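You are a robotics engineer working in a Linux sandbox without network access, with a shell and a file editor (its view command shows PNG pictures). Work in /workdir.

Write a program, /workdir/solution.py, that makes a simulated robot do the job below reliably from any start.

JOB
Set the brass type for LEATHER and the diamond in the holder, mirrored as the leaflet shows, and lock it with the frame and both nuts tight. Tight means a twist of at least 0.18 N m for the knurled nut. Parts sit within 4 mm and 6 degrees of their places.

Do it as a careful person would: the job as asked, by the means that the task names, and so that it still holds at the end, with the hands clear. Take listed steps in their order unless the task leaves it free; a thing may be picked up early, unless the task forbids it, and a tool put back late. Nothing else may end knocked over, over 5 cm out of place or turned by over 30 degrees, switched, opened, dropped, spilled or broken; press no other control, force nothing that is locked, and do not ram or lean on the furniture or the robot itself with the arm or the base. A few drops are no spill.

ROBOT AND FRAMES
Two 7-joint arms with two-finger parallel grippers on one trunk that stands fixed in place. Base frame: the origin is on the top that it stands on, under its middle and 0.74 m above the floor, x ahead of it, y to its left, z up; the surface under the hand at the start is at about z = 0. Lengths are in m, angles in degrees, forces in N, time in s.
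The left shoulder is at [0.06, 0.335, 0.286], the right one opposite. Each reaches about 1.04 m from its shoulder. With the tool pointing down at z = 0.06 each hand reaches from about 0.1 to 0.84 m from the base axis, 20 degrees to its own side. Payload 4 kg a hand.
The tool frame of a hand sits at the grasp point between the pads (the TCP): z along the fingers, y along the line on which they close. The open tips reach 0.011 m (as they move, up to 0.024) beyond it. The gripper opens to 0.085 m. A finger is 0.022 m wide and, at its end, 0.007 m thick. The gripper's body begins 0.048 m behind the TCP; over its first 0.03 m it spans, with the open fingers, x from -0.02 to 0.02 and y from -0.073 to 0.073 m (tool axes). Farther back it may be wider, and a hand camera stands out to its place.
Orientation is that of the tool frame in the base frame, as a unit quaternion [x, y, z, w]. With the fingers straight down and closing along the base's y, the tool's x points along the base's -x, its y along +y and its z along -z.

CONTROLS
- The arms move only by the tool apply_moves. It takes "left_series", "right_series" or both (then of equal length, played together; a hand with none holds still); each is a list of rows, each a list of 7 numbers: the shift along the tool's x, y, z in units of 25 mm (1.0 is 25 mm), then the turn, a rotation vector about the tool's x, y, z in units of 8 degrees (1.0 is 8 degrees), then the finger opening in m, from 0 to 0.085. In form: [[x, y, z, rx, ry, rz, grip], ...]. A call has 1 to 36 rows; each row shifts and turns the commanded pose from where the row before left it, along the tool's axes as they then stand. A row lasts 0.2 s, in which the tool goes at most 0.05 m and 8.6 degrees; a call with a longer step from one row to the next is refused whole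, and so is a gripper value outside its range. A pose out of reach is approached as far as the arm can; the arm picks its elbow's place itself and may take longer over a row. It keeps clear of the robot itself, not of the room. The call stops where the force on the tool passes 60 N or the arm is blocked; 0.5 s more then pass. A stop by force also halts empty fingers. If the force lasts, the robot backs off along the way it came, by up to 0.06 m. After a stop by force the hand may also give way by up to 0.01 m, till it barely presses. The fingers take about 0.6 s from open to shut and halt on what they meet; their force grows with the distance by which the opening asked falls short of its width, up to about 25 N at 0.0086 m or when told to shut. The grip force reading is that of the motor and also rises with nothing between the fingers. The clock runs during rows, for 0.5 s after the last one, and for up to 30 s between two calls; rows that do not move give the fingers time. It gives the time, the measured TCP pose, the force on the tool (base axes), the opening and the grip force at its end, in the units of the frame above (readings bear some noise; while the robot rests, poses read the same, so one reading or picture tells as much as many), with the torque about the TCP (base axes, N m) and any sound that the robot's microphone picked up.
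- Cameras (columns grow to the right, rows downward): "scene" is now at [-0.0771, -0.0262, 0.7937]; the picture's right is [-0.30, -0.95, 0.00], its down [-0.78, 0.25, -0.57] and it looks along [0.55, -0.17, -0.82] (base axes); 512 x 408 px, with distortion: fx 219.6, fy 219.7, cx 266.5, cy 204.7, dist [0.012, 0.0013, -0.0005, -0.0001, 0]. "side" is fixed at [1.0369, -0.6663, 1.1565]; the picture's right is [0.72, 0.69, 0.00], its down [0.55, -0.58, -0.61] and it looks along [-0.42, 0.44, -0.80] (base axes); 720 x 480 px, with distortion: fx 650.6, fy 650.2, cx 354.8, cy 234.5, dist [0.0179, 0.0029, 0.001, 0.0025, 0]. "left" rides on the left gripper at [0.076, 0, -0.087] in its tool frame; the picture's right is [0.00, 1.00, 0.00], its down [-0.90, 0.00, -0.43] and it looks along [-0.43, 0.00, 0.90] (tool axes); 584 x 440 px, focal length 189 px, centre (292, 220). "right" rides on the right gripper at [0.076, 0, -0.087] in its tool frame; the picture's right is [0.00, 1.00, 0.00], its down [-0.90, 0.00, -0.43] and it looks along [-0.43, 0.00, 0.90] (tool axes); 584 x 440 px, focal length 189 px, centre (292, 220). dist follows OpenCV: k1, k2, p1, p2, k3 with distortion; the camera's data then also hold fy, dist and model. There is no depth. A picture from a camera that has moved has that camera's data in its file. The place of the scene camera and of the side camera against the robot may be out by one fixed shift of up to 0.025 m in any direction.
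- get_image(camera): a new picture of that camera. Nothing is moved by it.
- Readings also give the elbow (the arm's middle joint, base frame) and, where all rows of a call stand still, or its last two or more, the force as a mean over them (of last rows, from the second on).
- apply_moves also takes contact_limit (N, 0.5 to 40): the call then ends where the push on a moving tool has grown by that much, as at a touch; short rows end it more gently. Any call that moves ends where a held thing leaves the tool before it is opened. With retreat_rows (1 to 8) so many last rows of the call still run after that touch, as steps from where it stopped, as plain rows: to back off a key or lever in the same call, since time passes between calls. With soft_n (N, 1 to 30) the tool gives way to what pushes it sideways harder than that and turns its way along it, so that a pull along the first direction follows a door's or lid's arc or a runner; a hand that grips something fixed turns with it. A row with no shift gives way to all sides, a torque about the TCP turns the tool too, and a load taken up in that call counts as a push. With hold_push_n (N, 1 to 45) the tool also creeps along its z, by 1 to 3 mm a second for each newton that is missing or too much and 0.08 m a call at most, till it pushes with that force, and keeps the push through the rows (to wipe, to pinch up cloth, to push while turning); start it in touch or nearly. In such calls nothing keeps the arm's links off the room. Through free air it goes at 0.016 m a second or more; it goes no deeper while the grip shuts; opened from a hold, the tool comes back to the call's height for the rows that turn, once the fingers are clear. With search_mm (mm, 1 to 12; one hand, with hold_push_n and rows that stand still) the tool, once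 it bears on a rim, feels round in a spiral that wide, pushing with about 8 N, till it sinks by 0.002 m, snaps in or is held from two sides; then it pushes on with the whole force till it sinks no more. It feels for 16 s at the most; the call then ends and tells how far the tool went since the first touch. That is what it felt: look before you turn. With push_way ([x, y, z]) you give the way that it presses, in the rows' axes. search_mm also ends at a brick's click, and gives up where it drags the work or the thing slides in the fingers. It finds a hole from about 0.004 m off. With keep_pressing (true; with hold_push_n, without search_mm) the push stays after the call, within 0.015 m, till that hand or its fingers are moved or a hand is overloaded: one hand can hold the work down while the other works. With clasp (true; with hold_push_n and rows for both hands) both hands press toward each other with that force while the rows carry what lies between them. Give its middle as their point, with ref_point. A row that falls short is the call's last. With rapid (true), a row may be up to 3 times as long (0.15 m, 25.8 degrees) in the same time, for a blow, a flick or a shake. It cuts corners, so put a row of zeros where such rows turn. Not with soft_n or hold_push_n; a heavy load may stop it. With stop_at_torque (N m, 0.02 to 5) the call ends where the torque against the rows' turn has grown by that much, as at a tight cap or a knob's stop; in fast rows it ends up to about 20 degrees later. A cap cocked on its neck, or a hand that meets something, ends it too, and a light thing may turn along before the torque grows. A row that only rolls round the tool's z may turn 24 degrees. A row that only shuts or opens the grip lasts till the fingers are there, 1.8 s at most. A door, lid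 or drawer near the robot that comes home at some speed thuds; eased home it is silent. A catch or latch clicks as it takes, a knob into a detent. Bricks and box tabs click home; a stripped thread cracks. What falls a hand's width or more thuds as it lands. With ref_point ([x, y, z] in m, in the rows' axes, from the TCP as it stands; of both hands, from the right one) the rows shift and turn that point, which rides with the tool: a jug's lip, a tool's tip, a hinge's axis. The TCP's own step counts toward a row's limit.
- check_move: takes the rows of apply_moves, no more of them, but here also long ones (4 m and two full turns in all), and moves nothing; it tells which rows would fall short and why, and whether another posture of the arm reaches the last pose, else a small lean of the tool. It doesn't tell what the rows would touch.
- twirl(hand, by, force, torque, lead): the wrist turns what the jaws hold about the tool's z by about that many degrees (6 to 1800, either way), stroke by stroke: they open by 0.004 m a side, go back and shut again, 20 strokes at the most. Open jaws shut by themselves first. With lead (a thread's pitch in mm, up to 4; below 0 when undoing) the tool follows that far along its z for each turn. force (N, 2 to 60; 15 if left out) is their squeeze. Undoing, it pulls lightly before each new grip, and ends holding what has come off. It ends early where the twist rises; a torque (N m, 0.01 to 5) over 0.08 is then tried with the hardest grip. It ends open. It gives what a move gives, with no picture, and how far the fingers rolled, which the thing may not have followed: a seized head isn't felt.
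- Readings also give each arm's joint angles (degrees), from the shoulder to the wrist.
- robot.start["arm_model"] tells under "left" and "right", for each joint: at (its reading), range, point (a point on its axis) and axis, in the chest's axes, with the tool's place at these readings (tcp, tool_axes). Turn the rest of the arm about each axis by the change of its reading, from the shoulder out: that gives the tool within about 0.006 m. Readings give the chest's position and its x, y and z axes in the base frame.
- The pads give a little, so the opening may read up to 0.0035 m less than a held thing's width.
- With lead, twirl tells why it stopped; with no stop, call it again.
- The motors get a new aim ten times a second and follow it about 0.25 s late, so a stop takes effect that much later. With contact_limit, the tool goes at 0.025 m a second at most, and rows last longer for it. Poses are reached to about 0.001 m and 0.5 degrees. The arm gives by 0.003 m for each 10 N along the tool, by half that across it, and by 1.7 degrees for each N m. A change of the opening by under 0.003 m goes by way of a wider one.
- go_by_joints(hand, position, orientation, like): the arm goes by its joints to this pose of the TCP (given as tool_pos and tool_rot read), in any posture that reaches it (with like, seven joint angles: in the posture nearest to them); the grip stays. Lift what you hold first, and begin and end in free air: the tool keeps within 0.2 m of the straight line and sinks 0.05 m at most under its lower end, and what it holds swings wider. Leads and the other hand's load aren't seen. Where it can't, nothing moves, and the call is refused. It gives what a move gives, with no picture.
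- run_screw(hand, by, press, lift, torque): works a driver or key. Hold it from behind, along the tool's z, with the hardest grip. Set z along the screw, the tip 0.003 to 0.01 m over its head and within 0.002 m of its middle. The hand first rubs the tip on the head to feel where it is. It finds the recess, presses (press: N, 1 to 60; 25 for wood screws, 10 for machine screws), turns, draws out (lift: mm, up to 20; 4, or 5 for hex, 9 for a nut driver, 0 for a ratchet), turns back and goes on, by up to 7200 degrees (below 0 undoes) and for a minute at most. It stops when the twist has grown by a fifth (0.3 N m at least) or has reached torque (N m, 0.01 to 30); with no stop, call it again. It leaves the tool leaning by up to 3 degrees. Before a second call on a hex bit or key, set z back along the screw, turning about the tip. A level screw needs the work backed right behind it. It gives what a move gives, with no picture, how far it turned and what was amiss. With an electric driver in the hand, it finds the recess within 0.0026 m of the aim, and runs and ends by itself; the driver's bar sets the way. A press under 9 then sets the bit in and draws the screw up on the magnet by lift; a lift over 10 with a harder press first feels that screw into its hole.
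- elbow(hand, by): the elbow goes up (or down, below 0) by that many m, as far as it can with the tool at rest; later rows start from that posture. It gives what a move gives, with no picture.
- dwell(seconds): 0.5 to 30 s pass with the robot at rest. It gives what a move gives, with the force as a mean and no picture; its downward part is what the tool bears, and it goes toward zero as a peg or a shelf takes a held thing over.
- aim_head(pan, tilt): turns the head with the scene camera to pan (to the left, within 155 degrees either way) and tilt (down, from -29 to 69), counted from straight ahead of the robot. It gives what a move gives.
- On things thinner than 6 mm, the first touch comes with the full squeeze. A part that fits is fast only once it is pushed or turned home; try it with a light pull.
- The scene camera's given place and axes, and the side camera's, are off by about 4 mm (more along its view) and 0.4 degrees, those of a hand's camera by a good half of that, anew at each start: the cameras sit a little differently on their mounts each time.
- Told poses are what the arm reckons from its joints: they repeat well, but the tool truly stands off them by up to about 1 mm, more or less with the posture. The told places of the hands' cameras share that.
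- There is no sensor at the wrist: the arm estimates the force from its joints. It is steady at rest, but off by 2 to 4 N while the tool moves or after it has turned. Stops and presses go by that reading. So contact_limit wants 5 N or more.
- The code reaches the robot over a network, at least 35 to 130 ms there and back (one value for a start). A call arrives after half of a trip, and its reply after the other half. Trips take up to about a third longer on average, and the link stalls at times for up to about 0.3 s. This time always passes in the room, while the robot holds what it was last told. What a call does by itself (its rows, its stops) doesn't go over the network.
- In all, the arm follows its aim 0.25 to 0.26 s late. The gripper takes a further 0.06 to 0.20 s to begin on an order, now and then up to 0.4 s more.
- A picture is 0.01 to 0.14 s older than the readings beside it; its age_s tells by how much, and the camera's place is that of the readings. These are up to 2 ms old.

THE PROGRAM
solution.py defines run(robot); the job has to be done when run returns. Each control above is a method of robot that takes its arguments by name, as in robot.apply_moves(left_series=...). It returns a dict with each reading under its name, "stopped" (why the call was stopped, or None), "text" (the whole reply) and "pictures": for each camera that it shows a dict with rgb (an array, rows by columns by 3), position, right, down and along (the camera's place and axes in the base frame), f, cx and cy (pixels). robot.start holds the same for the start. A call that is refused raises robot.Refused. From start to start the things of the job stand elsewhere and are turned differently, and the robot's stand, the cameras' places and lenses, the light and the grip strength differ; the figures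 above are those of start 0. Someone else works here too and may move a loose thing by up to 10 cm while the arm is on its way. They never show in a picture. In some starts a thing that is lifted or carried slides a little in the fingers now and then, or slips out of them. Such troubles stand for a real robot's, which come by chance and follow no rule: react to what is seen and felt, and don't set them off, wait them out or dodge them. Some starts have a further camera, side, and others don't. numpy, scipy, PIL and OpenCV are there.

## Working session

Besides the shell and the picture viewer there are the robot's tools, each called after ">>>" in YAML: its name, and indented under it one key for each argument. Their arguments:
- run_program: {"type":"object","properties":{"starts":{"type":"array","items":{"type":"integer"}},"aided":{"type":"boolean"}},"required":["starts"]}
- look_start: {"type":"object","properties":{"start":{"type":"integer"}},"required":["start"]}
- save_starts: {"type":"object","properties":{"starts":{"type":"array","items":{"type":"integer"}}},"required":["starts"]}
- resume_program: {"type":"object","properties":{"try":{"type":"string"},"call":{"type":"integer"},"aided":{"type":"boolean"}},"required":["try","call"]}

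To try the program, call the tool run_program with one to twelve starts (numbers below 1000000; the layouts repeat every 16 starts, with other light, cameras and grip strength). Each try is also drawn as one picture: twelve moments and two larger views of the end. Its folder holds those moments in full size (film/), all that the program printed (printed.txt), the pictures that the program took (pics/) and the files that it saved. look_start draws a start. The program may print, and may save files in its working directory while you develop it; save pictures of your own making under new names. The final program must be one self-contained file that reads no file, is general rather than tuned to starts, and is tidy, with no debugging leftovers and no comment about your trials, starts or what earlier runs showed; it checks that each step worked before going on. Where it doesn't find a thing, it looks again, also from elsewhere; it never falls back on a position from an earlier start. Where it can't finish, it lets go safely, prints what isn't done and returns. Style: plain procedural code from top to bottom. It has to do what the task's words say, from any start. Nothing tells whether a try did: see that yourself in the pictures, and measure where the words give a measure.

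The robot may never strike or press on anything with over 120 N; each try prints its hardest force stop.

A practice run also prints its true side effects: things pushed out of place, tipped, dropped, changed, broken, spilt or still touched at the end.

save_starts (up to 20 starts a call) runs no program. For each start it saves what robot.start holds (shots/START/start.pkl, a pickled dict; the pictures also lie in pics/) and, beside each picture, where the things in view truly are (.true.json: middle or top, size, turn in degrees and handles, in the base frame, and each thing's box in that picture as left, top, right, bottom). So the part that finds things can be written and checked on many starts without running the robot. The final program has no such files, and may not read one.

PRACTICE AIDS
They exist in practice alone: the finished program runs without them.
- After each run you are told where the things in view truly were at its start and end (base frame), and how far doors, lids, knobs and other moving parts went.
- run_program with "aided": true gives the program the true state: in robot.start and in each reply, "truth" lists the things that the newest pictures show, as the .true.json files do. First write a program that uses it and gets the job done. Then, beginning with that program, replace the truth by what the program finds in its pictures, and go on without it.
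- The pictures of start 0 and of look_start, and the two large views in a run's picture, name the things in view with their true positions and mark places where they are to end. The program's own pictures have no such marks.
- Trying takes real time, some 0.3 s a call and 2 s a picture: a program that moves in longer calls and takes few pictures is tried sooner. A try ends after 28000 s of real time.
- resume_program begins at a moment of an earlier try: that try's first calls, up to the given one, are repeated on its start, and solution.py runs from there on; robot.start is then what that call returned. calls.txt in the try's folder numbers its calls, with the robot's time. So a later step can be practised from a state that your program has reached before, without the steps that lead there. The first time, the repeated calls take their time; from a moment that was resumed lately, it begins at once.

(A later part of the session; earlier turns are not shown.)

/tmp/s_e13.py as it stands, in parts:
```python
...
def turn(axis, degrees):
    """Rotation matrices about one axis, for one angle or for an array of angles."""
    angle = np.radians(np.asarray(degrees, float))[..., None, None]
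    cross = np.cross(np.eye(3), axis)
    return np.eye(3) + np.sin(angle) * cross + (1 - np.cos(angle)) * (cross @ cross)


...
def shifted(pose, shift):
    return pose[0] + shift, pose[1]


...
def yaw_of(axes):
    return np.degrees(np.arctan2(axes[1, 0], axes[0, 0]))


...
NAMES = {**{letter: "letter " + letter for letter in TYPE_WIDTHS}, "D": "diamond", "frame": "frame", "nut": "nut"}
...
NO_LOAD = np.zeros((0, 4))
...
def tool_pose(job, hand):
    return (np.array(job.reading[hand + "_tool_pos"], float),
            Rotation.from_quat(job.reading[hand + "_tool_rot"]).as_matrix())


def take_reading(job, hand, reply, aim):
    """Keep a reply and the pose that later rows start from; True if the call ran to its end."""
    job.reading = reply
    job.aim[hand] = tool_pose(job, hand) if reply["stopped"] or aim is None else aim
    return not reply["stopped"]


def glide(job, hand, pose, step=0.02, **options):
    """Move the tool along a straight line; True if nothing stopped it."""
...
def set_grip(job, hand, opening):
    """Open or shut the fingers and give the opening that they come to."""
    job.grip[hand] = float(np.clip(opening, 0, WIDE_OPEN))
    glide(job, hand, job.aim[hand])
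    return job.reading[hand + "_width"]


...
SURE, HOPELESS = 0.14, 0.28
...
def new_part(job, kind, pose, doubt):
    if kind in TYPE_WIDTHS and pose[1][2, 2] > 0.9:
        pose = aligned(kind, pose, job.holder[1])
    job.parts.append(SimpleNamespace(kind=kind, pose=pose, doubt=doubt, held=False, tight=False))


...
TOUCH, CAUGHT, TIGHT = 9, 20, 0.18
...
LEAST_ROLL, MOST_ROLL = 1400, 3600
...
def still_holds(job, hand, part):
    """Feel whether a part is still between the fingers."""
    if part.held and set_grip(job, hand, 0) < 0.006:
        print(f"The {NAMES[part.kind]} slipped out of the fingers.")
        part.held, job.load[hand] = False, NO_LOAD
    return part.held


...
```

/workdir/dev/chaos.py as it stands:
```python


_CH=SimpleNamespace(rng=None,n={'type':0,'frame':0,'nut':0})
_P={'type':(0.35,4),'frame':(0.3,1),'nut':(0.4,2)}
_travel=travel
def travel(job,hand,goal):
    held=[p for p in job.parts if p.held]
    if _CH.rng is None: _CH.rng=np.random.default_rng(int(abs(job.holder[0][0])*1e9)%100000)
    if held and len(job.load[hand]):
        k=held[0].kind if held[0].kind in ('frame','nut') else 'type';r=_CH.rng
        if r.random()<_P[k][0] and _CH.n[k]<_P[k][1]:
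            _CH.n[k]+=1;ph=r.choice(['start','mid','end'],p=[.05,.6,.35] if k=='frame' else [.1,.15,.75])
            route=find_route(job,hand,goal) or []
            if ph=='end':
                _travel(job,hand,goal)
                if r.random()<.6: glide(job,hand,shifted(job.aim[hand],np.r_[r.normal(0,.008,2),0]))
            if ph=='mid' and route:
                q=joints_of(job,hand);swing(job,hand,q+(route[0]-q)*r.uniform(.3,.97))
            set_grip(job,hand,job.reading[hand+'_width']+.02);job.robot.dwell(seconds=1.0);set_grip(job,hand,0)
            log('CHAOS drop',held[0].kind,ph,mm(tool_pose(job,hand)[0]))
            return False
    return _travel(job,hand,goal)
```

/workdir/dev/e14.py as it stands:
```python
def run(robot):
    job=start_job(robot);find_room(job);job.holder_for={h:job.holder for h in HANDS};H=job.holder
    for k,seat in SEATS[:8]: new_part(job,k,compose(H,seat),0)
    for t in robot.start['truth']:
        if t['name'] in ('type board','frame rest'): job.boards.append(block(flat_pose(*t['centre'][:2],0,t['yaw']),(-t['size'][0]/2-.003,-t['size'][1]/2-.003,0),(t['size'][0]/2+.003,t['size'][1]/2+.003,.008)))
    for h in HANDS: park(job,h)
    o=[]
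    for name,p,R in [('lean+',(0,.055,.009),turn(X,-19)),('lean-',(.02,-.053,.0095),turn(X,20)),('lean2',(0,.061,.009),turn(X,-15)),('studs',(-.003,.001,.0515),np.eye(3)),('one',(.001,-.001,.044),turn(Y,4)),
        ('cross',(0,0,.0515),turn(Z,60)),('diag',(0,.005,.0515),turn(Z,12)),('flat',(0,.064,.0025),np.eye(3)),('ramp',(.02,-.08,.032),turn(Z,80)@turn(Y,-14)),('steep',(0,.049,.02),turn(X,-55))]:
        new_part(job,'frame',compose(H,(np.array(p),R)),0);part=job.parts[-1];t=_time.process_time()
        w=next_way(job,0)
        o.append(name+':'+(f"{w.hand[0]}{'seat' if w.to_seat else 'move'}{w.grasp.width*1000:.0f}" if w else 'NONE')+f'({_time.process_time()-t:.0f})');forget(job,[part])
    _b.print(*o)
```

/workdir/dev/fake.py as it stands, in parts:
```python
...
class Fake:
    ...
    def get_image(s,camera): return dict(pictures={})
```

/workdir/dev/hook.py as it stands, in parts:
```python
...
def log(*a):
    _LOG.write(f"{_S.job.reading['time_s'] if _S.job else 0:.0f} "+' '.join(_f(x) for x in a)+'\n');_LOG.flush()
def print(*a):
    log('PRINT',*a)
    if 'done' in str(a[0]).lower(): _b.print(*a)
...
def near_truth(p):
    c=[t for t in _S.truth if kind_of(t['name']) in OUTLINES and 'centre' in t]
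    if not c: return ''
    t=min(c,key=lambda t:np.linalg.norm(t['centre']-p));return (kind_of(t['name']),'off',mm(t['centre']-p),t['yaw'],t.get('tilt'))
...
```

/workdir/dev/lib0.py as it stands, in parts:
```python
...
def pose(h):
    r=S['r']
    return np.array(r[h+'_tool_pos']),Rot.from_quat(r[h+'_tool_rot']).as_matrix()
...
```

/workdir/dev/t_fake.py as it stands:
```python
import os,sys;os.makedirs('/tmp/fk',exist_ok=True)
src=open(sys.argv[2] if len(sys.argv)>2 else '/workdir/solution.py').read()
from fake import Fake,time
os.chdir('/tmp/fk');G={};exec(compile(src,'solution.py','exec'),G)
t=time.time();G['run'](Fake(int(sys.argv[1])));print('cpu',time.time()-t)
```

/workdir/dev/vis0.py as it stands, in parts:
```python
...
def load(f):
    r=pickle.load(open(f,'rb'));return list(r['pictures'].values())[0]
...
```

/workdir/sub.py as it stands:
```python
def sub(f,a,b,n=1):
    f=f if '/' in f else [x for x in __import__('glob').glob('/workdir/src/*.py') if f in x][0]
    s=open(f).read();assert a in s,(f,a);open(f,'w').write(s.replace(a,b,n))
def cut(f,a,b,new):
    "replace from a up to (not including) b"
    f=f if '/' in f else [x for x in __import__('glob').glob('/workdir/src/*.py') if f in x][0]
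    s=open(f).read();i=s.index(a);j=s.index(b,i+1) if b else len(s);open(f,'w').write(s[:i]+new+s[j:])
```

```bash
cd /workdir; cat src/10_head.py src/20_model.py; grep -n "def obstacles_for" -A28 src/40_arms.py; for s in 124 127; do grep -n -E "twirl|tighten|VERIFY|verify|NOT TIGHT" runs/033_start$s/log.txt | cut -c1-200; done
```

```text
"""Set a mirrored line of brass type in its holder and lock it with the frame and two nuts.

Lengths are in metres and angles in degrees. A pose is a pair (position, rotation matrix).
"""
import itertools
from types import SimpleNamespace

import cv2
import numpy as np
from numpy.lib.stride_tricks import sliding_window_view
from scipy.ndimage import map_coordinates
from scipy.optimize import least_squares
from scipy.spatial.transform import Rotation

cv2.setNumThreads(1)

X, Y, Z = np.eye(3)
HANDS = ("left", "right")
OTHER = {"left": "right", "right": "left"}
ON_THE_LEVEL, ANY_WAY = (0, 1, 5), (0, 1, 2, 3, 4, 5)


# ---------------------------------------------------------------- geometry

def turn(axis, degrees):
    """Rotation matrices about one axis, for one angle or for an array of angles."""
    angle = np.radians(np.asarray(degrees, float))[..., None, None]
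    cross = np.cross(np.eye(3), axis)
    return np.eye(3) + np.sin(angle) * cross + (1 - np.cos(angle)) * (cross @ cross)


def unit(vector):
    return vector / (np.linalg.norm(vector, axis=-1, keepdims=True) + 1e-12)


def place(pose, points):
    """Points given in the frame of a pose, in the frame that the pose is given in."""
    return np.asarray(points, float) @ pose[1].T + pose[0]


def local(pose, points):
    return (np.asarray(points, float) - pose[0]) @ pose[1]


def compose(outer, inner):
    return place(outer, inner[0]), outer[1] @ inner[1]


def inverse(pose):
    return -pose[0] @ pose[1], pose[1].T


def shifted(pose, shift):
    return pose[0] + shift, pose[1]


def changed(pose, freedoms, values):
    """A pose shifted (mm) and turned (degrees) in those of its own six freedoms that are named."""
    change = np.zeros(6)
    change[list(freedoms)] = values
    return compose(pose, (change[:3] / 1000, Rotation.from_rotvec(change[3:], degrees=True).as_matrix()))


def flat_pose(x, y, z, yaw):
    return np.array([x, y, z], float), turn(Z, yaw)


def angle_between(first, second):
    return np.degrees(Rotation.from_matrix(first.T @ second).magnitude())


def corners(xs, ys, zs):
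    return np.array(list(itertools.product(xs, ys, zs)), float)


def tool_down(yaw, lean=0):
    """The tool pointing down, its camera toward yaw; a lean above 0 lifts the camera's side."""
    return turn(Z, yaw) @ turn(Y, -lean) @ turn(X, 180)


def yaw_of(axes):
    return np.degrees(np.arctan2(axes[1, 0], axes[0, 0]))


# ---------------------------------------------------------------- the things of the job

# The frame of a loose part is at its middle; a type's letter faces +z and stands toward +y.
LINE, SPARES = "LEATHERD", "FN"
TYPE_WIDTHS = {"L": 0.015, "E": 0.016, "A": 0.020, "T": 0.017, "H": 0.019, "R": 0.021, "D": 0.013,
               "F": 0.014, "N": 0.022}
NAMES = {**{letter: "letter " + letter for letter in TYPE_WIDTHS}, "D": "diamond", "frame": "frame", "nut": "nut"}
FOOT_DEPTH, BODY_DEPTH = 0.025, 0.019
SLOT_END, STUDS, BOARD_TOP = 0.0703, (-0.1055, 0.1055), 0.009
# The mirrored letters, and the diamond D, as lines through points of a square from -1 to 1.
STROKES = {"L": [[(1, 1), (1, -1), (-1, -1)]],
           "E": [[(-1, 1), (1, 1), (1, -1), (-1, -1)], [(1, 0), (-0.5, 0)]],
           "A": [[(-1, -1), (0, 1), (1, -1)], [(-0.55, -0.36), (0.55, -0.36)]],
           "T": [[(-1, 1), (1, 1)], [(0, 1), (0, -1)]],
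           "H": [[(-1, -1), (-1, 1)], [(1, -1), (1, 1)], [(-1, 0), (1, 0)]],
           "R": [[(1, -1), (1, 1), (-0.3, 1), (-0.9, 0.62), (-0.88, 0.25), (-0.3, 0), (1, 0)],
                 [(0, 0), (-0.97, -1)]],
           "D": [[(0, 0.8), (0.95, 0), (0, -0.8), (-0.95, 0), (0, 0.8)]],
           "F": [[(-1, 1), (1, 1), (1, -1)], [(1, 0), (-0.5, 0)]],
           "N": [[(1, -1), (1, 1), (-1, -1), (-1, 1)]]}
# Paints say: belongs to the part, belongs to its face, is bright there. A nut's face is the hole with its rim.
BRASS, PLATE, LETTER = (255, 0, 0), (255, 255, 0), (255, 255, 255)


def type_shapes(letter):
    """A type as convex shapes in drawing order: (corners, paint, side along z from which it shows)."""
    half = TYPE_WIDTHS[letter] / 2
    shapes = [(corners((-half, half), (-FOOT_DEPTH / 2, FOOT_DEPTH / 2), (-0.012, -0.0052)), BRASS, 0),
              (corners((-half, half), (-BODY_DEPTH / 2, BODY_DEPTH / 2), (-0.012, 0.0108)), BRASS, 0),
              (corners((0.0008 - half, half - 0.0008), (-0.0087, 0.0087), [0.011]), PLATE, 1)]
    for stroke in STROKES[letter]:
        for start, end in itertools.pairwise(np.array(stroke) * [half - 0.003, 0.0065]):
            way = turn(Z, np.degrees(np.arctan2(*(end - start)[::-1])))
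            bar = corners((-0.0011, np.linalg.norm(end - start) + 0.0011), (-0.0013, 0.0013), (0.011, 0.012))
            shapes.append((place((np.append(start, 0), way), bar), LETTER, 1))
    return shapes


def disc(radius, *heights):
    return np.vstack([turn(Z, np.arange(0, 360, 20)) @ (radius, 0, height) for height in heights])


SHAPES = {letter: type_shapes(letter) for letter in TYPE_WIDTHS}
SHAPES["nut"] = [(disc(0.013, -0.0005, 0.0115), BRASS, 0), (disc(0.0085, -0.0115, 0.0), BRASS, 0),
                 *[(disc(radius, side * 0.0115), paint, side) for side in (1, -1)
                   for radius, paint in ((0.0065, LETTER), (0.0031, PLATE))]]
OUTLINES = {kind: np.vstack([shapes[0][0], shapes[1][0]]) for kind, shapes in SHAPES.items()}
OUTLINES["frame"] = corners((-0.122, 0.122), (-0.022, 0.022), (-0.0025, 0.0025))
# The ways in which a type lies, is propped on an edge or only stands askew on one, and those in which a nut rests.
TYPE_RESTS = [turn(Y, 90), turn(Y, -90), turn(X, 100), turn(X, -100), turn(X, 180)]
TYPE_PROPS = [turn(axis, tilt) for axis in (X, Y) for tilt in (42, -42, 66, -66, 112, -112)]
TYPE_TILTS = [turn(axis, 24) for axis in turn(Z, np.arange(0, 360, 45)) @ X]
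NUT_RESTS = [np.eye(3), turn(X, 180), turn(X, 90), turn(X, 68)]


def line_seats():
    """Each type with its pose in the holder's frame: the line runs toward -x."""
    widths = np.array([TYPE_WIDTHS[letter] for letter in LINE])
    middles = SLOT_END - np.cumsum(widths + 0.0003) + widths / 2
    middles[[0, -1]] += -0.001, 0.0006
    return [(letter, flat_pose(x, 0, 0.036, 0)) for letter, x in zip(LINE, middles)]


# The parts in the order of setting, and the least turn after which a part is as before.
SEATS = line_seats() + [("frame", flat_pose(0, 0, 0.0345, 0))] + [("nut", flat_pose(x, 0, 0.048, 0)) for x in STUDS]
PERIODS = {**dict.fromkeys(TYPE_WIDTHS, 360), "H": 180, "N": 180, "D": 180, "frame": 180, "nut": 1}


def aligned(kind, pose, axes):
    """Of the poses that are all the same to a part, the one that is turned least from some axes."""
    return changed(pose, [5], -PERIODS[kind] * round(yaw_of(axes.T @ pose[1]) / PERIODS[kind]))


def sits_in(kind, pose, seat):
    return np.linalg.norm(pose[0] - seat[0]) < 0.0035 and angle_between(aligned(kind, pose, seat[1])[1], seat[1]) < 5


def rim(half_length, half_width, height, wall, side=1):
    """Points on the upper edge of a block (side 1) or of a recess (side -1): place, way the wall faces, its height."""
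    along = np.linspace(-half_length + 0.004, half_length - 0.004, int(half_length / 0.004))
    across = np.linspace(-half_width + 0.003, half_width - 0.003, 7)
    return np.array([(x, sign * half_width, height, 0, sign * side, 0, wall) for sign in (1, -1) for x in along]
                    + [(sign * half_length, y, height, sign * side, 0, 0, wall) for sign in (1, -1) for y in across])


HOLDER_EDGES = np.vstack([rim(0.125, 0.024, 0.031, 0.007), rim(SLOT_END, 0.0134, 0.031, 0.007, -1),
                          rim(0.135, 0.040, 0.010, 0.010)[:-14]])
FRAME_EDGES = np.vstack([rim(0.122, 0.022, 0.0025, 0.005), rim(0.0708, 0.0107, 0.0025, 0.005, -1)])
FRAME_RIMS = np.array([rim(0.122, 0.022, height, 0)[:, :3] for height in (0.0025, -0.0025)])

# Patterns by which the larger things are found: layers of (material, height, rectangles).
# The frame may lie at any height, so its layers have none.
HOLDER_PATTERN = [
    ("pale", 0.031, [(-0.122, 0.122, -0.021, 0.021)]),
    ("brown", 0.010, [(-0.13, 0.13, 0.028, 0.039), (-0.13, 0.13, -0.039, -0.028)]),
    ("table", 0.0, [(-0.14, 0.14, 0.046, 0.07), (-0.14, 0.14, -0.07, -0.046)]),
    ("table", 0.0, [(0.141, 0.16, 0.018, 0.04), (0.141, 0.16, -0.04, -0.018),
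                    (-0.16, -0.141, 0.018, 0.04), (-0.16, -0.141, -0.04, -0.018)])]
LEAFLET_PATTERN = [
    ("table", 0.0, [(-0.21, 0.21, -0.03, -0.004)]),
    ("pale", 0.010, [(-0.205, 0.205, 0.001, 0.010)]),
    ("dark", 0.040, [(0.085, 0.18, 0.015, 0.026), (-0.047, 0.047, 0.017, 0.028)]),
    ("pale", 0.075, [(-0.18, 0.19, 0.035, 0.042)])]
FRAME_PATTERN = [
    ("slate", [(-0.12, -0.08, -0.02, 0.02)]), ("slate", [(0.08, 0.12, -0.02, 0.02)]),
    ("slate", [(-0.08, 0.08, 0.012, 0.021), (-0.08, 0.08, -0.021, -0.012)]),
    ("not slate", [(-0.06, 0.06, -0.005, 0.005)]),
    ("not slate", [(-0.12, 0.12, 0.03, 0.045)]), ("not slate", [(-0.12, 0.12, -0.045, -0.03)]),
    ("not slate", [(0.126, 0.145, -0.02, 0.02), (-0.145, -0.126, -0.02, 0.02)])]
91:def obstacles_for(job, hand, ignore=None, other_joints=None):
92-    """All that is in the way of an arm, the table first; the other arm counts as parked unless it is given."""
93-    parts = [block(part.pose, OUTLINES[part.kind].min(0), OUTLINES[part.kind].max(0))
94-             for part in job.parts if part is not ignore and not part.held]
95-    other_joints = job.parking[OTHER[hand]] if other_joints is None else other_joints
96-    return job.room + job.boards + parts + robot_obstacles(hand, other_joints)
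97-
98-
99-def arm_gaps(hand, joints, obstacles):
100-    elbow, wrist, tool = arm_pose(hand, joints)
101-    links = [(SHOULDERS[hand], elbow, (0.45, 0.6, 0.75, 0.9, 1)), (elbow, wrist, (0.2, 0.4, 0.6, 0.8, 1)),
102-             (wrist, tool[0], (0.18, 0.36, 0.5))]
103-    points = np.stack([start + (end - start) * share for start, end, shares in links for share in shares], -2)
104-    return gaps(points, np.array([0.058] * 4 + [0.066] + [0.055] * 5 + [0.045] * 3), obstacles)
105-
106-
107-def hand_gaps(tool, balls, obstacles):
108-    return gaps(balls[:, :3] @ np.swapaxes(tool[1], -1, -2) + tool[0][..., None, :], balls[:, 3], obstacles)
109-
110-
111-def best_posture(hand, now, poses, obstacles):
112-    """The (cost, joint angles) at the first pose from which the arm passes through the others, or None."""
113-    first, usable = postures(hand, poses[0])
114-    cost = np.tile(np.abs(SWIVELS), 4) / 40 + np.abs(first - now).max(1) / 100
115-    previous = first
116-    for pose in poses:
117-        joints, fits = postures(hand, pose)
118-        usable &= fits & (np.abs(joints - previous).max(1) < 45)
119-        if not usable.any():
133:700 twirl 720 0.18 720 None
134:749 twirl 720 0.18 720 None
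135:807 twirl 720 0.18 720 None
136:865 twirl 720 0.18 11 the twist at the wrist rose to the torqu
137:886 twirl 90 0.36 2 the twist at the wrist rose to the torqu
138:898 twirl 720 0.18 1 the twist at the wrist rose to the torqu
139:910 twirl 90 0.36 90 None
140:926 tighten (nut off [-0.2 0.3 3.2] 19 0)
151:1003 twirl 720 0.18 720 None
152:1052 twirl 720 0.18 720 None
153:1110 twirl 720 0.18 720 None
154:1168 twirl 720 0.18 21 the twist at the wrist rose to the torqu
155:1189 twirl 90 0.36 2 the twist at the wrist rose to the torqu
156:1201 twirl 720 0.18 0 the twist at the wrist rose to the torqu
157:1212 twirl 90 0.36 90 None
158:1222 tighten (nut off [0.1 -0.1 3.1] -85 0)
159:1232 twirl 60 0.18 60 None
160:1242 VERIFY (nut off [0.3 -0.4 0] 19 0) (nut off [0.3 -0.4 0] 19 0) 60 None
161:1248 twirl 60 0.18 2 the twist at the wrist rose to the torqu
162:1262 VERIFY (nut off [-0.7 -0.5 0] -85 0) (nut off [-0.7 -0.5 0] -79 0) 2 the twist at the wrist rose to the torqu
100:725 twirl 720 0.18 720 None
101:773 twirl 720 0.18 720 None
102:832 twirl 720 0.18 720 None
103:890 twirl 720 0.18 2 the twist at the wrist rose to the torqu
104:901 twirl 90 0.36 11 the twist at the wrist rose to the torqu
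105:919 twirl 720 0.18 0 the twist at the wrist rose to the torqu
106:939 twirl 90 0.36 60 the twist at the wrist rose to the torqu
107:962 tighten (nut off [0 -0.9 0.5] -51 0)
112:988 twirl 720 0.18 720 None
113:1037 twirl 720 0.18 720 None
114:1096 twirl 720 0.18 720 None
115:1154 twirl 720 0.18 11 the twist at the wrist rose to the torqu
116:1175 twirl 90 0.36 11 the twist at the wrist rose to the torqu
117:1186 twirl 720 0.18 0 the twist at the wrist rose to the torqu
118:1197 twirl 90 0.36 29 the twist at the wrist rose to the torqu
119:1211 tighten (nut off [0.3 -0.8 0.5] -150 0)
120:1218 twirl 60 0.18 21 the twist at the wrist rose to the torqu
121:1233 VERIFY (nut off [0.2 -0.9 0] -51 0) (nut off [0.2 -0.9 0] -51 0) 21 the twist at the wrist rose to the torqu
122:1239 twirl 60 0.18 2 the twist at the wrist rose to the torqu
123:1253 VERIFY (nut off [-0.1 0.2 0] -150 0) (nut off [-0.1 0.2 0] -143 0) 2 the twist at the wrist rose to the torqu
```

```bash
cd /workdir; cp -r src dev/src_033
grep -n "\.held" src/*.py dev/hook.py dev/chaos.py dev/fake.py dev/e13.py dev/e14.py; cat sub.py; cat ft.sh; cat build.sh; cat dev/r0.py
```

```text
src/40_arms.py:94:             for part in job.parts if part is not ignore and not part.held]
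src/65_looking.py:81:    known = [place(part.pose, OUTLINES[part.kind]) for part in job.parts if not part.held and part.kind != "frame"]
src/80_handling.py:61:            part.held = (abs(width - grasp.width) < 0.003 if way.to_seat
src/80_handling.py:63:        lifted = part.held and glide(job, hand, above(tool), 0.005, contact_limit=CAUGHT)
src/80_handling.py:67:        part.held = False
src/80_handling.py:76:    if part.held and set_grip(job, hand, 0) < 0.006:
src/80_handling.py:78:        part.held, job.load[hand] = False, NO_LOAD
src/80_handling.py:79:    return part.held
src/80_handling.py:98:    part.held, job.load[hand] = False, NO_LOAD
src/90_main.py:142:        if part.held and len(job.load[hand]):
dev/chaos.py:7:    held=[p for p in job.parts if p.held]
dev/e13.py:20:                job.load[w.hand]=np.c_[place(w.grasp.hold, part_line(part)), np.full(9, 0.024)];part.held=True
dev/e13.py:29:                part.pose=w.goal;part.held=False;job.load[w.hand]=NO_LOAD
def sub(f,a,b,n=1):
    f=f if '/' in f else [x for x in __import__('glob').glob('/workdir/src/*.py') if f in x][0]
    s=open(f).read();assert a in s,(f,a);open(f,'w').write(s.replace(a,b,n))
def cut(f,a,b,new):
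    "replace from a up to (not including) b"
    f=f if '/' in f else [x for x in __import__('glob').glob('/workdir/src/*.py') if f in x][0]
    s=open(f).read();i=s.index(a);j=s.index(b,i+1) if b else len(s);open(f,'w').write(s[:i]+new+s[j:])
#!/bin/bash
# fake test: ft.sh devfile starts...
cd /workdir; cat src/*.py dev/hook.py dev/$1.py > /tmp/s_$1.py; f=/tmp/s_$1.py; shift; cd dev; echo "$@" | tr ' ' '\n' | OMP_NUM_THREADS=1 xargs -P2 -I{} sh -c 'echo {} $(python3 t_fake.py {} '$f' 2>&1 | tail -4 | cut -c1-200)'
#!/bin/bash
# usage: build.sh [dev files...]   (no args: the final program)
cd /workdir
cat src/*.py "$@" > solution.py
python3 -m py_compile solution.py && wc -l solution.py
def resume(robot,frame=False):
    job=setup(robot);job.parts=[];job.n=100
    job.camera_error={'left':np.array([1.739,-0.219,-1.026,0.079,0.150,0.217]),'right':np.array([1.823,0.634,-1.678,-0.035,0.39,-0.191])};job.holder=flat_pose(0.5003,-0.0421,0,0.03)
    for k,s in seats()[:9 if frame else 8]: job.parts.append(SimpleNamespace(kind=k,pose=compose(job.holder,s),held=False,set=True,floor=0))
    for k,p,f in [('nut',(.665,.058,.0115,0),0),('nut',(.903,.013,.0205,0),.009),('N',(.174,-.074,.021,0),.009)]+([] if frame else [('frame',(.806,-.092,.0235,98),.009)]): job.parts.append(SimpleNamespace(kind=k,pose=flat_pose(*p),held=False,set=False,floor=f))
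    for h in HANDS: job.grip[h]=min(job.reading[h+'_width'],0.085)
    return job
```

```bash
cd /workdir; for s in $(seq 123 134); do echo "== $s strength $(grep -m1 -oE 'w [0-9.]+ [0-9.]+' runs/033_start$s/log.txt)"; grep -E "twirl|VERIFY" runs/033_start$s/log.txt | grep -v "720 0.18 720 None" | sed -E 's/the twist at the wrist rose to the torqu/STOP/; s/\(nut off \[[^]]*\]//g; s/^[0-9]+ //; s/twirl //' | tr '\n' '|'; echo; done
```

```text
== 123 strength w 19.1 35.4
720 0.18 11 STOP|90 0.36 2 STOP|720 0.18 0 STOP|90 0.36 60 STOP|720 0.18 2 STOP|90 0.36 1 STOP|720 0.18 1 STOP|90 0.36 90 None|60 0.18 1 STOP|VERIFY  165 0)  165 0) 1 STOP|60 0.18 1 STOP|VERIFY  -162 0)  -162 0) 1 STOP|
== 124 strength w 19.1 36.8
720 0.18 11 STOP|90 0.36 2 STOP|720 0.18 1 STOP|90 0.36 90 None|720 0.18 21 STOP|90 0.36 2 STOP|720 0.18 0 STOP|90 0.36 90 None|60 0.18 60 None|VERIFY  19 0)  19 0) 60 None|60 0.18 2 STOP|VERIFY  -85 0)  -79 0) 2 STOP|
== 125 strength w 18.7 27
720 0.18 12 STOP|90 0.36 2 STOP|720 0.18 31 STOP|90 0.36 90 None|720 0.18 11 STOP|90 0.36 90 None|720 0.18 0 STOP|90 0.36 90 None|60 0.18 21 STOP|VERIFY  -35 0)  -35 0) 21 STOP|60 0.18 2 STOP|VERIFY  -30 0)  -30 0) 2 STOP|
== 126 strength w 18.9 35.8
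720 0.18 2 STOP|90 0.36 1 STOP|720 0.18 1 STOP|90 0.36 90 None|720 0.18 21 STOP|90 0.36 2 STOP|720 0.18 0 STOP|90 0.36 1 STOP|60 0.18 0 STOP|VERIFY  -156 0)  -156 0) 0 STOP|60 0.18 1 STOP|VERIFY  144 0)  144 0) 1 STOP|
== 127 strength w 18.8 39.2
720 0.18 2 STOP|90 0.36 11 STOP|720 0.18 0 STOP|90 0.36 60 STOP|720 0.18 11 STOP|90 0.36 11 STOP|720 0.18 0 STOP|90 0.36 29 STOP|60 0.18 21 STOP|VERIFY  -51 0)  -51 0) 21 STOP|60 0.18 2 STOP|VERIFY  -150 0)  -143 0) 2 STOP|
== 128 strength w 19.1 22.6
720 0.18 12 STOP|90 0.36 90 None|720 0.18 2 STOP|90 0.36 90 None|720 0.18 30 STOP|90 0.36 90 None|720 0.18 1 STOP|90 0.36 90 None|60 0.18 21 STOP|VERIFY  -8 0)  -9 0) 21 STOP|60 0.18 2 STOP|VERIFY  66 0)  66 0) 2 STOP|
== 129 strength w 19 43.3
720 0.18 11 STOP|90 0.36 17 STOP|720 0.18 1 STOP|90 0.36 1 STOP|720 0.18 2 STOP|90 0.36 11 STOP|720 0.18 0 STOP|90 0.36 1 STOP|60 0.18 0 STOP|VERIFY  -132 0)  -134 0) 0 STOP|60 0.18 1 STOP|VERIFY  -165 0)  -166 0) 1 STOP|
== 130 strength w 18.9 35.5
720 0.18 2 STOP|90 0.36 21 STOP|720 0.18 0 STOP|90 0.36 2 STOP|720 0.18 1 STOP|90 0.36 1 STOP|720 0.18 0 STOP|90 0.36 60 STOP|60 0.18 1 STOP|VERIFY  -169 0)  -168 0) 1 STOP|60 0.18 22 STOP|VERIFY  -36 0)  -36 0) 22 STOP|
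== 131 strength w 19.1 25.8
720 0.18 12 STOP|90 0.36 90 None|720 0.18 2 STOP|90 0.36 90 None|720 0.18 11 STOP|90 0.36 90 None|720 0.18 1 STOP|90 0.36 90 None|60 0.18 2 STOP|VERIFY  -90 0)  -90 0) 2 STOP|60 0.18 2 STOP|VERIFY  -82 0)  -82 0) 2 STOP|
== 132 strength w 24.7 23.4
720 0.18 2 STOP|90 0.36 47 STOP|720 0.18 201 STOP|90 0.36 90 None|720 0.18 27 STOP|90 0.36 90 None|720 0.18 2 STOP|90 0.36 90 None|60 0.18 2 STOP|VERIFY  41 0)  41 0) 2 STOP|60 0.18 21 STOP|VERIFY  -5 0)  -5 0) 21 STOP|
== 133 strength w 19.3 41.6

== 134 strength w 19.2 41.9
720 0.18 11 STOP|90 0.36 90 None|720 0.18 2 STOP|90 0.36 1 STOP|720 0.18 12 STOP|90 0.36 1 STOP|720 0.18 1 STOP|90 0.36 1 STOP|60 0.18 0 STOP|VERIFY  153 0)  153 0) 0 STOP|60 0.18 1 STOP|VERIFY  -95 0)  -95 0) 1 STOP|
```

```bash
cd /workdir; python3 - <<'E'
from sub import sub,cut
sub('80_','''            part.held = (abs(width - grasp.width) < 0.003 if way.to_seat
                         else grasp.width - 0.009 < width < grasp.opening - 0.004)
''','''            fits = (abs(width - grasp.width) < 0.003 if way.to_seat
                    else grasp.width - 0.009 < width < grasp.opening - 0.004)
            part.held = grasp if fits else None
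''')
sub('80_','''        part.held = False
        set_grip''','''        part.held = None
        set_grip''')
cut('80_','def still_holds','def press_toward','''def still_holds(job, hand, part):
    """Feel whether a part is still between the fingers; if not, they open, as they may have shut on something else."""
    if part.held and set_grip(job, hand, 0) < max(part.held.width - 0.012, 0.006):
        print(f"The {NAMES[part.kind]} slipped out of the fingers.")
        set_grip(job, hand, part.held.width + 0.004)
        part.held, job.load[hand] = None, NO_LOAD
    return bool(part.held)


''')
sub('80_','''    part.held, job.load[hand] = False, NO_LOAD''','''    part.held, job.load[hand] = None, NO_LOAD''')
sub('65_','''def new_part(job, kind, pose, doubt):
''','''def new_part(job, kind, pose, doubt):
    """Add a part to those that are known; while it is in the fingers, held is the grasp that they have on it."""
''')
sub('65_','held=False','held=None')
sub('65_','''def hide_neighbours(''','''def brass_near(job, point, distance):
    return any(np.linalg.norm(part.pose[0] - point) < distance for part in job.parts if part.kind != "frame")


def hide_neighbours(''')
sub('65_','''    if doubt > HOPELESS or any(np.linalg.norm(part.pose[0] - pose[0]) < 0.008 for part in job.parts):''','''    if doubt > HOPELESS or brass_near(job, pose[0], 0.008):''')
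sub('65_','''        if all(np.linalg.norm(part.pose[0] - spot) > 0.014 for part in job.parts if part.kind != "frame"):''','''        if not brass_near(job, spot, 0.014):''')
E
cat > dev/twist.py <<'E'


def _nut_yaw(job,hand):
    job.robot.get_image(camera=hand);t=near_truth(tool_pose(job,hand)[0]-0.024*Z)
    return t and t[3]
def _tw(job,hand,**k):
    take_reading(job,hand,job.robot.r.twirl(hand=hand,**k),None)
    log('TW',k['by'],k['torque'],'rolled',job.reading['fingers rolled'],'STOP' if job.reading['stopped'] else '-','tool',yaw_of(tool_pose(job,hand)[1]),'nut',_nut_yaw(job,hand))
def tighten(job, hand):
    rolled = stops = 0
    log('TW start tool',yaw_of(tool_pose(job,hand)[1]),'nut',_nut_yaw(job,hand),'strength',job.reading[hand+'_finger_force'])
    for _ in range(8):
        _tw(job,hand,by=720, lead=1, torque=TIGHT)
        rolled += job.reading["fingers rolled"]
        stops = stops + 1 if "torque asked" in (job.reading["stopped"] or "") and rolled > LEAST_ROLL else 0
        if stops:
            _tw(job,hand,by=90, torque=2 * TIGHT)
        if stops == 2 or rolled > MOST_ROLL:
            break
    log('TW end',stops)
    r=np.random.default_rng(int(job.reading['time_s']));base=job.aim[hand];job.grip[hand]=job.reading[hand+'_width']
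    for i in range(5 if stops==2 else 0):
        glide(job,hand,(job.aim[hand][0],turn(Z,r.uniform(-15,15))@base[1]))
        log('TW turned tool',yaw_of(tool_pose(job,hand)[1]),'nut',_nut_yaw(job,hand),'w',job.reading[hand+'_width'])
        _tw(job,hand,by=60,torque=TIGHT);_tw(job,hand,by=90,torque=2*TIGHT)
    return stops == 2
_pt=press_toward
_FL=[0]
def press_toward(job,hand,pose,step,beyond=0.0):
    held=[p for p in job.parts if p.held]
    if held and held[0].kind=='frame' and beyond==0.004 and not _FL[0]:
        _FL[0]=1;r=np.random.default_rng(int(job.reading['time_s']))
        _pt(job,hand,shifted(pose,r.uniform(.003,.018)*Z),step)
        set_grip(job,hand,.052);glide(job,hand,shifted(pose,.0085*Z));w=set_grip(job,hand,0)
        log('CHAOS frame lost, width',w)
        return 0.0085
    return _pt(job,hand,pose,step,beyond)
E
sed -i 's/part.held=True/part.held=w.grasp/; s/part.held=False/part.held=None/' dev/e13.py
awk 'length>120' src/*.py; ./build.sh dev/hook.py dev/twist.py; ./ft.sh e13 0 10
```

```text
1875 solution.py
10 L:l E:l A:l T:l H:l E:l R:l D:l-35#1>l frame:l-15 nut:l nut:r cpu 7.026557445526123
0 L:r E:l^3 A:r T:r H:r E:r R:r D:r frame:l50 nut:l nut:r40>r cpu 10.556380271911621
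```

>>> run_program:
  starts: [135,136,137,138,139,140]
  aided: true

```text
start 135: the program ran to its end; ended at 1536 s after 570 calls; force stops 0; side effects: none; picture: runs/034_start135/film.png
truly, at the start (base frame, m): letter l type middle [0.237, -0.189, 0.012], turned -169.0 degrees; letter e type middle [0.474, 0.063, 0.012], turned 69.0 degrees; letter a type middle [0.146, 0.123, 0.01], turned -122.0 degrees; letter t type middle [0.5, -0.138, 0.012], turned -80.0 degrees; letter h type middle [0.387, -0.256, 0.012], turned 35.0 degrees; letter e type middle [0.197, 0.034, 0.021], turned -92.0 degrees; letter r type middle [0.316, 0.235, 0.012], turned -40.0 degrees; diamond type middle [0.402, 0.045, 0.012], turned -84.0 degrees; locking frame middle [0.805, -0.077, 0.024], turned 75.0 degrees; knurled nut middle [0.644, 0.099, 0.012], turned -107.0 degrees; knurled nut middle [0.614, -0.142, 0.012], turned -113.0 degrees; leaflet middle [0.577, 0.273, 0.133], turned 1.0 degrees; type board middle [0.206, 0.004, 0.005], turned -4.0 degrees; letter n type middle [0.175, -0.057, 0.021], turned -6.0 degrees; letter f type middle [0.128, 0.009, 0.021], turned 1.0 degrees
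truly, at the end (base frame, m): letter l type middle [0.562, -0.042, 0.036], turned 0.0 degrees; letter e type middle [0.474, -0.042, 0.036], turned 0.0 degrees; letter a type middle [0.529, -0.042, 0.036], turned 0.0 degrees; letter t type middle [0.51, -0.042, 0.036], turned 0.0 degrees; letter h type middle [0.492, -0.042, 0.036], turned 0.0 degrees; letter e type middle [0.547, -0.042, 0.036], turned 0.0 degrees; letter r type middle [0.456, -0.042, 0.036], turned 0.0 degrees; diamond type middle [0.438, -0.042, 0.036], turned 0.0 degrees; locking frame middle [0.501, -0.043, 0.035], turned 0.0 degrees; knurled nut middle [0.605, -0.042, 0.048], turned -158.0 degrees; knurled nut middle [0.395, -0.042, 0.048], turned -75.0 degrees
Done: the type is set and locked.

start 136: the program ran to its end; ended at 1509 s after 545 calls; force stops 0; side effects: none; picture: runs/034_start136/film.png
truly, at the start (base frame, m): letter l type middle [0.028, -0.183, 0.012], turned 43.0 degrees; letter e type middle [0.257, 0.114, 0.012], turned -46.0 degrees; letter a type middle [0.137, -0.245, 0.012], turned 175.0 degrees; letter t type middle [0.391, -0.104, 0.012], turned 96.0 degrees; letter h type middle [0.096, -0.17, 0.012], turned -75.0 degrees; letter e type middle [0.328, -0.071, 0.012], turned -1.0 degrees; letter r type middle [0.141, 0.121, 0.012], turned -118.0 degrees; diamond type middle [0.202, -0.219, 0.012], turned -76.0 degrees; locking frame middle [0.574, -0.467, 0.024], turned 66.0 degrees; knurled nut middle [0.678, -0.262, 0.012], turned 145.0 degrees; knurled nut middle [0.718, -0.446, 0.021], turned 31.0 degrees; leaflet middle [0.534, 0.032, 0.133], turned -58.0 degrees; frame rest middle [0.611, -0.483, 0.011], turned -24.0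 degrees; type board middle [0.204, -0.008, 0.005], turned -45.0 degrees
truly, at the end (base frame, m): letter l type middle [0.439, -0.286, 0.036], turned -45.0 degrees; letter e type middle [0.428, -0.275, 0.036], turned -45.0 degrees; letter a type middle [0.415, -0.262, 0.036], turned -45.0 degrees; letter t type middle [0.402, -0.249, 0.036], turned -45.0 degrees; letter h type middle [0.389, -0.236, 0.036], turned -45.0 degrees; letter e type middle [0.377, -0.224, 0.036], turned -45.0 degrees; letter r type middle [0.363, -0.21, 0.036], turned -43.0 degrees; diamond type middle [0.35, -0.197, 0.036], turned -45.0 degrees; locking frame middle [0.395, -0.242, 0.035], turned -45.0 degrees; knurled nut middle [0.469, -0.316, 0.048], turned 149.0 degrees; knurled nut middle [0.32, -0.168, 0.048], turned 104.0 degrees
Done: the type is set and locked.

start 137: the program ran to its end; ended at 1867 s after 668 calls; force stops 0; side effects: none; picture: runs/034_start137/film.png
truly, at the start (base frame, m): letter l type middle [0.328, -0.073, 0.008], turned 45.0 degrees; letter e type middle [0.435, 0.052, 0.012], turned -101.0 degrees; letter a type middle [0.193, 0.125, 0.012], turned 55.0 degrees; letter t type middle [0.363, 0.087, 0.012], turned -35.0 degrees; letter h type middle [0.098, -0.132, 0.021], turned 133.0 degrees; letter e type middle [0.381, -0.128, 0.012], turned -125.0 degrees; letter r type middle [0.479, -0.158, 0.012], turned 89.0 degrees; diamond type middle [0.476, 0.104, 0.012], turned 84.0 degrees; locking frame middle [0.805, -0.057, 0.024], turned 80.0 degrees; knurled nut middle [0.696, -0.053, 0.012], turned 95.0 degrees; knurled nut middle [0.886, -0.243, 0.012], turned -39.0 degrees; leaflet middle [0.479, 0.255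, 0.133], turned 2.0 degrees; type board middle [0.196, -0.05, 0.005], turned -1.0 degrees; letter n type middle [0.168, -0.111, 0.021], turned -3.0 degrees; letter f type middle [0.118, -0.048, 0.021], turned 4.0 degrees
truly, at the end (base frame, m): letter l type middle [0.562, -0.042, 0.036], turned 0.0 degrees; letter e type middle [0.475, -0.042, 0.036], turned 0.0 degrees; letter a type middle [0.529, -0.043, 0.036], turned 0.0 degrees; letter t type middle [0.51, -0.042, 0.036], turned 0.0 degrees; letter h type middle [0.492, -0.042, 0.036], turned -180.0 degrees; letter e type middle [0.547, -0.043, 0.036], turned 0.0 degrees; letter r type middle [0.455, -0.042, 0.036], turned 0.0 degrees; diamond type middle [0.438, -0.042, 0.036], turned 0.0 degrees; locking frame middle [0.501, -0.042, 0.035], turned 0.0 degrees; knurled nut middle [0.395, -0.042, 0.048], turned -63.0 degrees; knurled nut middle [0.605, -0.042, 0.048], turned -149.0 degrees
Done: the type is set and locked.

start 138: the program ran to its end; ended at 1355 s after 480 calls; force stops 0; side effects: none; picture: runs/034_start138/film.png
truly, at the start (base frame, m): letter l type middle [0.449, 0.161, 0.012], turned -102.0 degrees; letter e type middle [0.745, 0.453, 0.021], turned -67.0 degrees; letter a type middle [0.51, 0.498, 0.012], turned 3.0 degrees; letter t type middle [0.595, 0.238, 0.012], turned 106.0 degrees; letter h type middle [0.533, 0.206, 0.012], turned -87.0 degrees; letter e type middle [0.47, 0.631, 0.012], turned -52.0 degrees; letter r type middle [0.382, 0.431, 0.012], turned 23.0 degrees; diamond type middle [0.305, 0.319, 0.012], turned 43.0 degrees; locking frame middle [0.263, 0.036, 0.024], turned -39.0 degrees; knurled nut middle [0.083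, -0.076, 0.012], turned -169.0 degrees; knurled nut middle [0.111, 0.127, 0.012], turned 19.0 degrees; frame rest middle [0.238, 0.005, 0.011], turned -129.0 degrees; leaflet middle [0.686, 0.11, 0.133], turned -141.0 degrees; letter n type middle [0.63, 0.49, 0.021], turned -133.0 degrees; type board middle [0.66, 0.429, 0.005], turned -131.0 degrees; letter f type middle [0.711, 0.488, 0.021], turned -126.0 degrees
truly, at the end (base frame, m): letter l type middle [0.352, 0.198, 0.036], turned -135.0 degrees; letter e type middle [0.363, 0.209, 0.036], turned -135.0 degrees; letter a type middle [0.376, 0.223, 0.036], turned -135.0 degrees; letter t type middle [0.389, 0.236, 0.036], turned -135.0 degrees; letter h type middle [0.402, 0.249, 0.036], turned -135.0 degrees; letter e type middle [0.414, 0.261, 0.036], turned -135.0 degrees; letter r type middle [0.428, 0.274, 0.036], turned -135.0 degrees; diamond type middle [0.44, 0.286, 0.036], turned 45.0 degrees; locking frame middle [0.395, 0.241, 0.035], turned 45.0 degrees; knurled nut middle [0.469, 0.316, 0.048], turned -178.0 degrees; knurled nut middle [0.32, 0.168, 0.048], turned -40.0 degrees
Done: the type is set and locked.

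start 139: the program ran to its end; ended at 1636 s after 621 calls; force stops 0; side effects: none; picture: runs/034_start139/film.png
truly, at the start (base frame, m): letter l type middle [0.583, 0.035, 0.012], turned 88.0 degrees; letter e type middle [0.598, 0.137, 0.012], turned -148.0 degrees; letter a type middle [0.101, 0.11, 0.01], turned -74.0 degrees; letter t type middle [0.356, -0.112, 0.012], turned -81.0 degrees; letter h type middle [0.08, -0.237, 0.012], turned -146.0 degrees; letter e type middle [0.488, 0.132, 0.012], turned 155.0 degrees; letter r type middle [0.266, 0.208, 0.012], turned 24.0 degrees; diamond type middle [0.275, -0.124, 0.006], turned -68.0 degrees; locking frame middle [0.807, -0.006, 0.024], turned 74.0 degrees; knurled nut middle [0.665, 0.136, 0.012], turned -103.0 degrees; knurled nut middle [0.908, -0.061, 0.021], turned -146.0 degrees; leaflet middle [0.57, 0.316, 0.133], turned 3.0 degrees; type board middle [0.194, -0.007, 0.005], turned 1.0 degrees; letter n type middle [0.169, -0.07, 0.021], turned -1.0 degrees
truly, at the end (base frame, m): letter l type middle [0.562, -0.042, 0.036], turned 0.0 degrees; letter e type middle [0.474, -0.042, 0.036], turned 0.0 degrees; letter a type middle [0.529, -0.042, 0.036], turned 0.0 degrees; letter t type middle [0.51, -0.042, 0.036], turned 0.0 degrees; letter h type middle [0.492, -0.042, 0.036], turned -180.0 degrees; letter e type middle [0.547, -0.042, 0.036], turned 0.0 degrees; letter r type middle [0.456, -0.042, 0.036], turned 0.0 degrees; diamond type middle [0.439, -0.042, 0.036], turned -180.0 degrees; locking frame middle [0.5, -0.043, 0.035], turned 0.0 degrees; knurled nut middle [0.395, -0.042, 0.048], turned -159.0 degrees; knurled nut middle [0.605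, -0.042, 0.048], turned 162.0 degrees
Done: the type is set and locked.

start 140: the program ran to its end; ended at 1545 s after 577 calls; force stops 0; side effects: none; picture: runs/034_start140/film.png
truly, at the start (base frame, m): letter l type middle [0.208, 0.036, 0.021], turned -49.0 degrees; letter e type middle [0.464, -0.126, 0.012], turned -57.0 degrees; letter a type middle [0.486, 0.071, 0.012], turned 35.0 degrees; letter t type middle [0.435, 0.091, 0.012], turned 107.0 degrees; letter h type middle [0.387, 0.079, 0.012], turned -11.0 degrees; letter e type middle [0.194, 0.237, 0.012], turned 179.0 degrees; letter r type middle [0.402, -0.153, 0.012], turned 60.0 degrees; diamond type middle [0.085, -0.232, 0.012], turned -83.0 degrees; locking frame middle [0.796, -0.039, 0.024], turned 64.0 degrees; knurled nut middle [0.629, 0.073, 0.012], turned 111.0 degrees; knurled nut middle [0.939, -0.028, 0.021], turned -129.0 degrees; leaflet middle [0.584, 0.267, 0.133], turned 2.0 degrees; type board middle [0.187, -0.03, 0.005], turned 1.0 degrees; letter n type middle [0.162, -0.092, 0.021], turned -1.0 degrees
truly, at the end (base frame, m): letter l type middle [0.562, -0.043, 0.036], turned 0.0 degrees; letter e type middle [0.474, -0.042, 0.036], turned 0.0 degrees; letter a type middle [0.529, -0.043, 0.036], turned 0.0 degrees; letter t type middle [0.51, -0.042, 0.036], turned 0.0 degrees; letter h type middle [0.492, -0.043, 0.036], turned 0.0 degrees; letter e type middle [0.547, -0.043, 0.036], turned 0.0 degrees; letter r type middle [0.455, -0.042, 0.036], turned 0.0 degrees; diamond type middle [0.438, -0.042, 0.036], turned 180.0 degrees; locking frame middle [0.5, -0.042, 0.035], turned 0.0 degrees; knurled nut middle [0.395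, -0.042, 0.048], turned 168.0 degrees; knurled nut middle [0.605, -0.042, 0.048], turned -110.0 degrees
Done: the type is set and locked.
```

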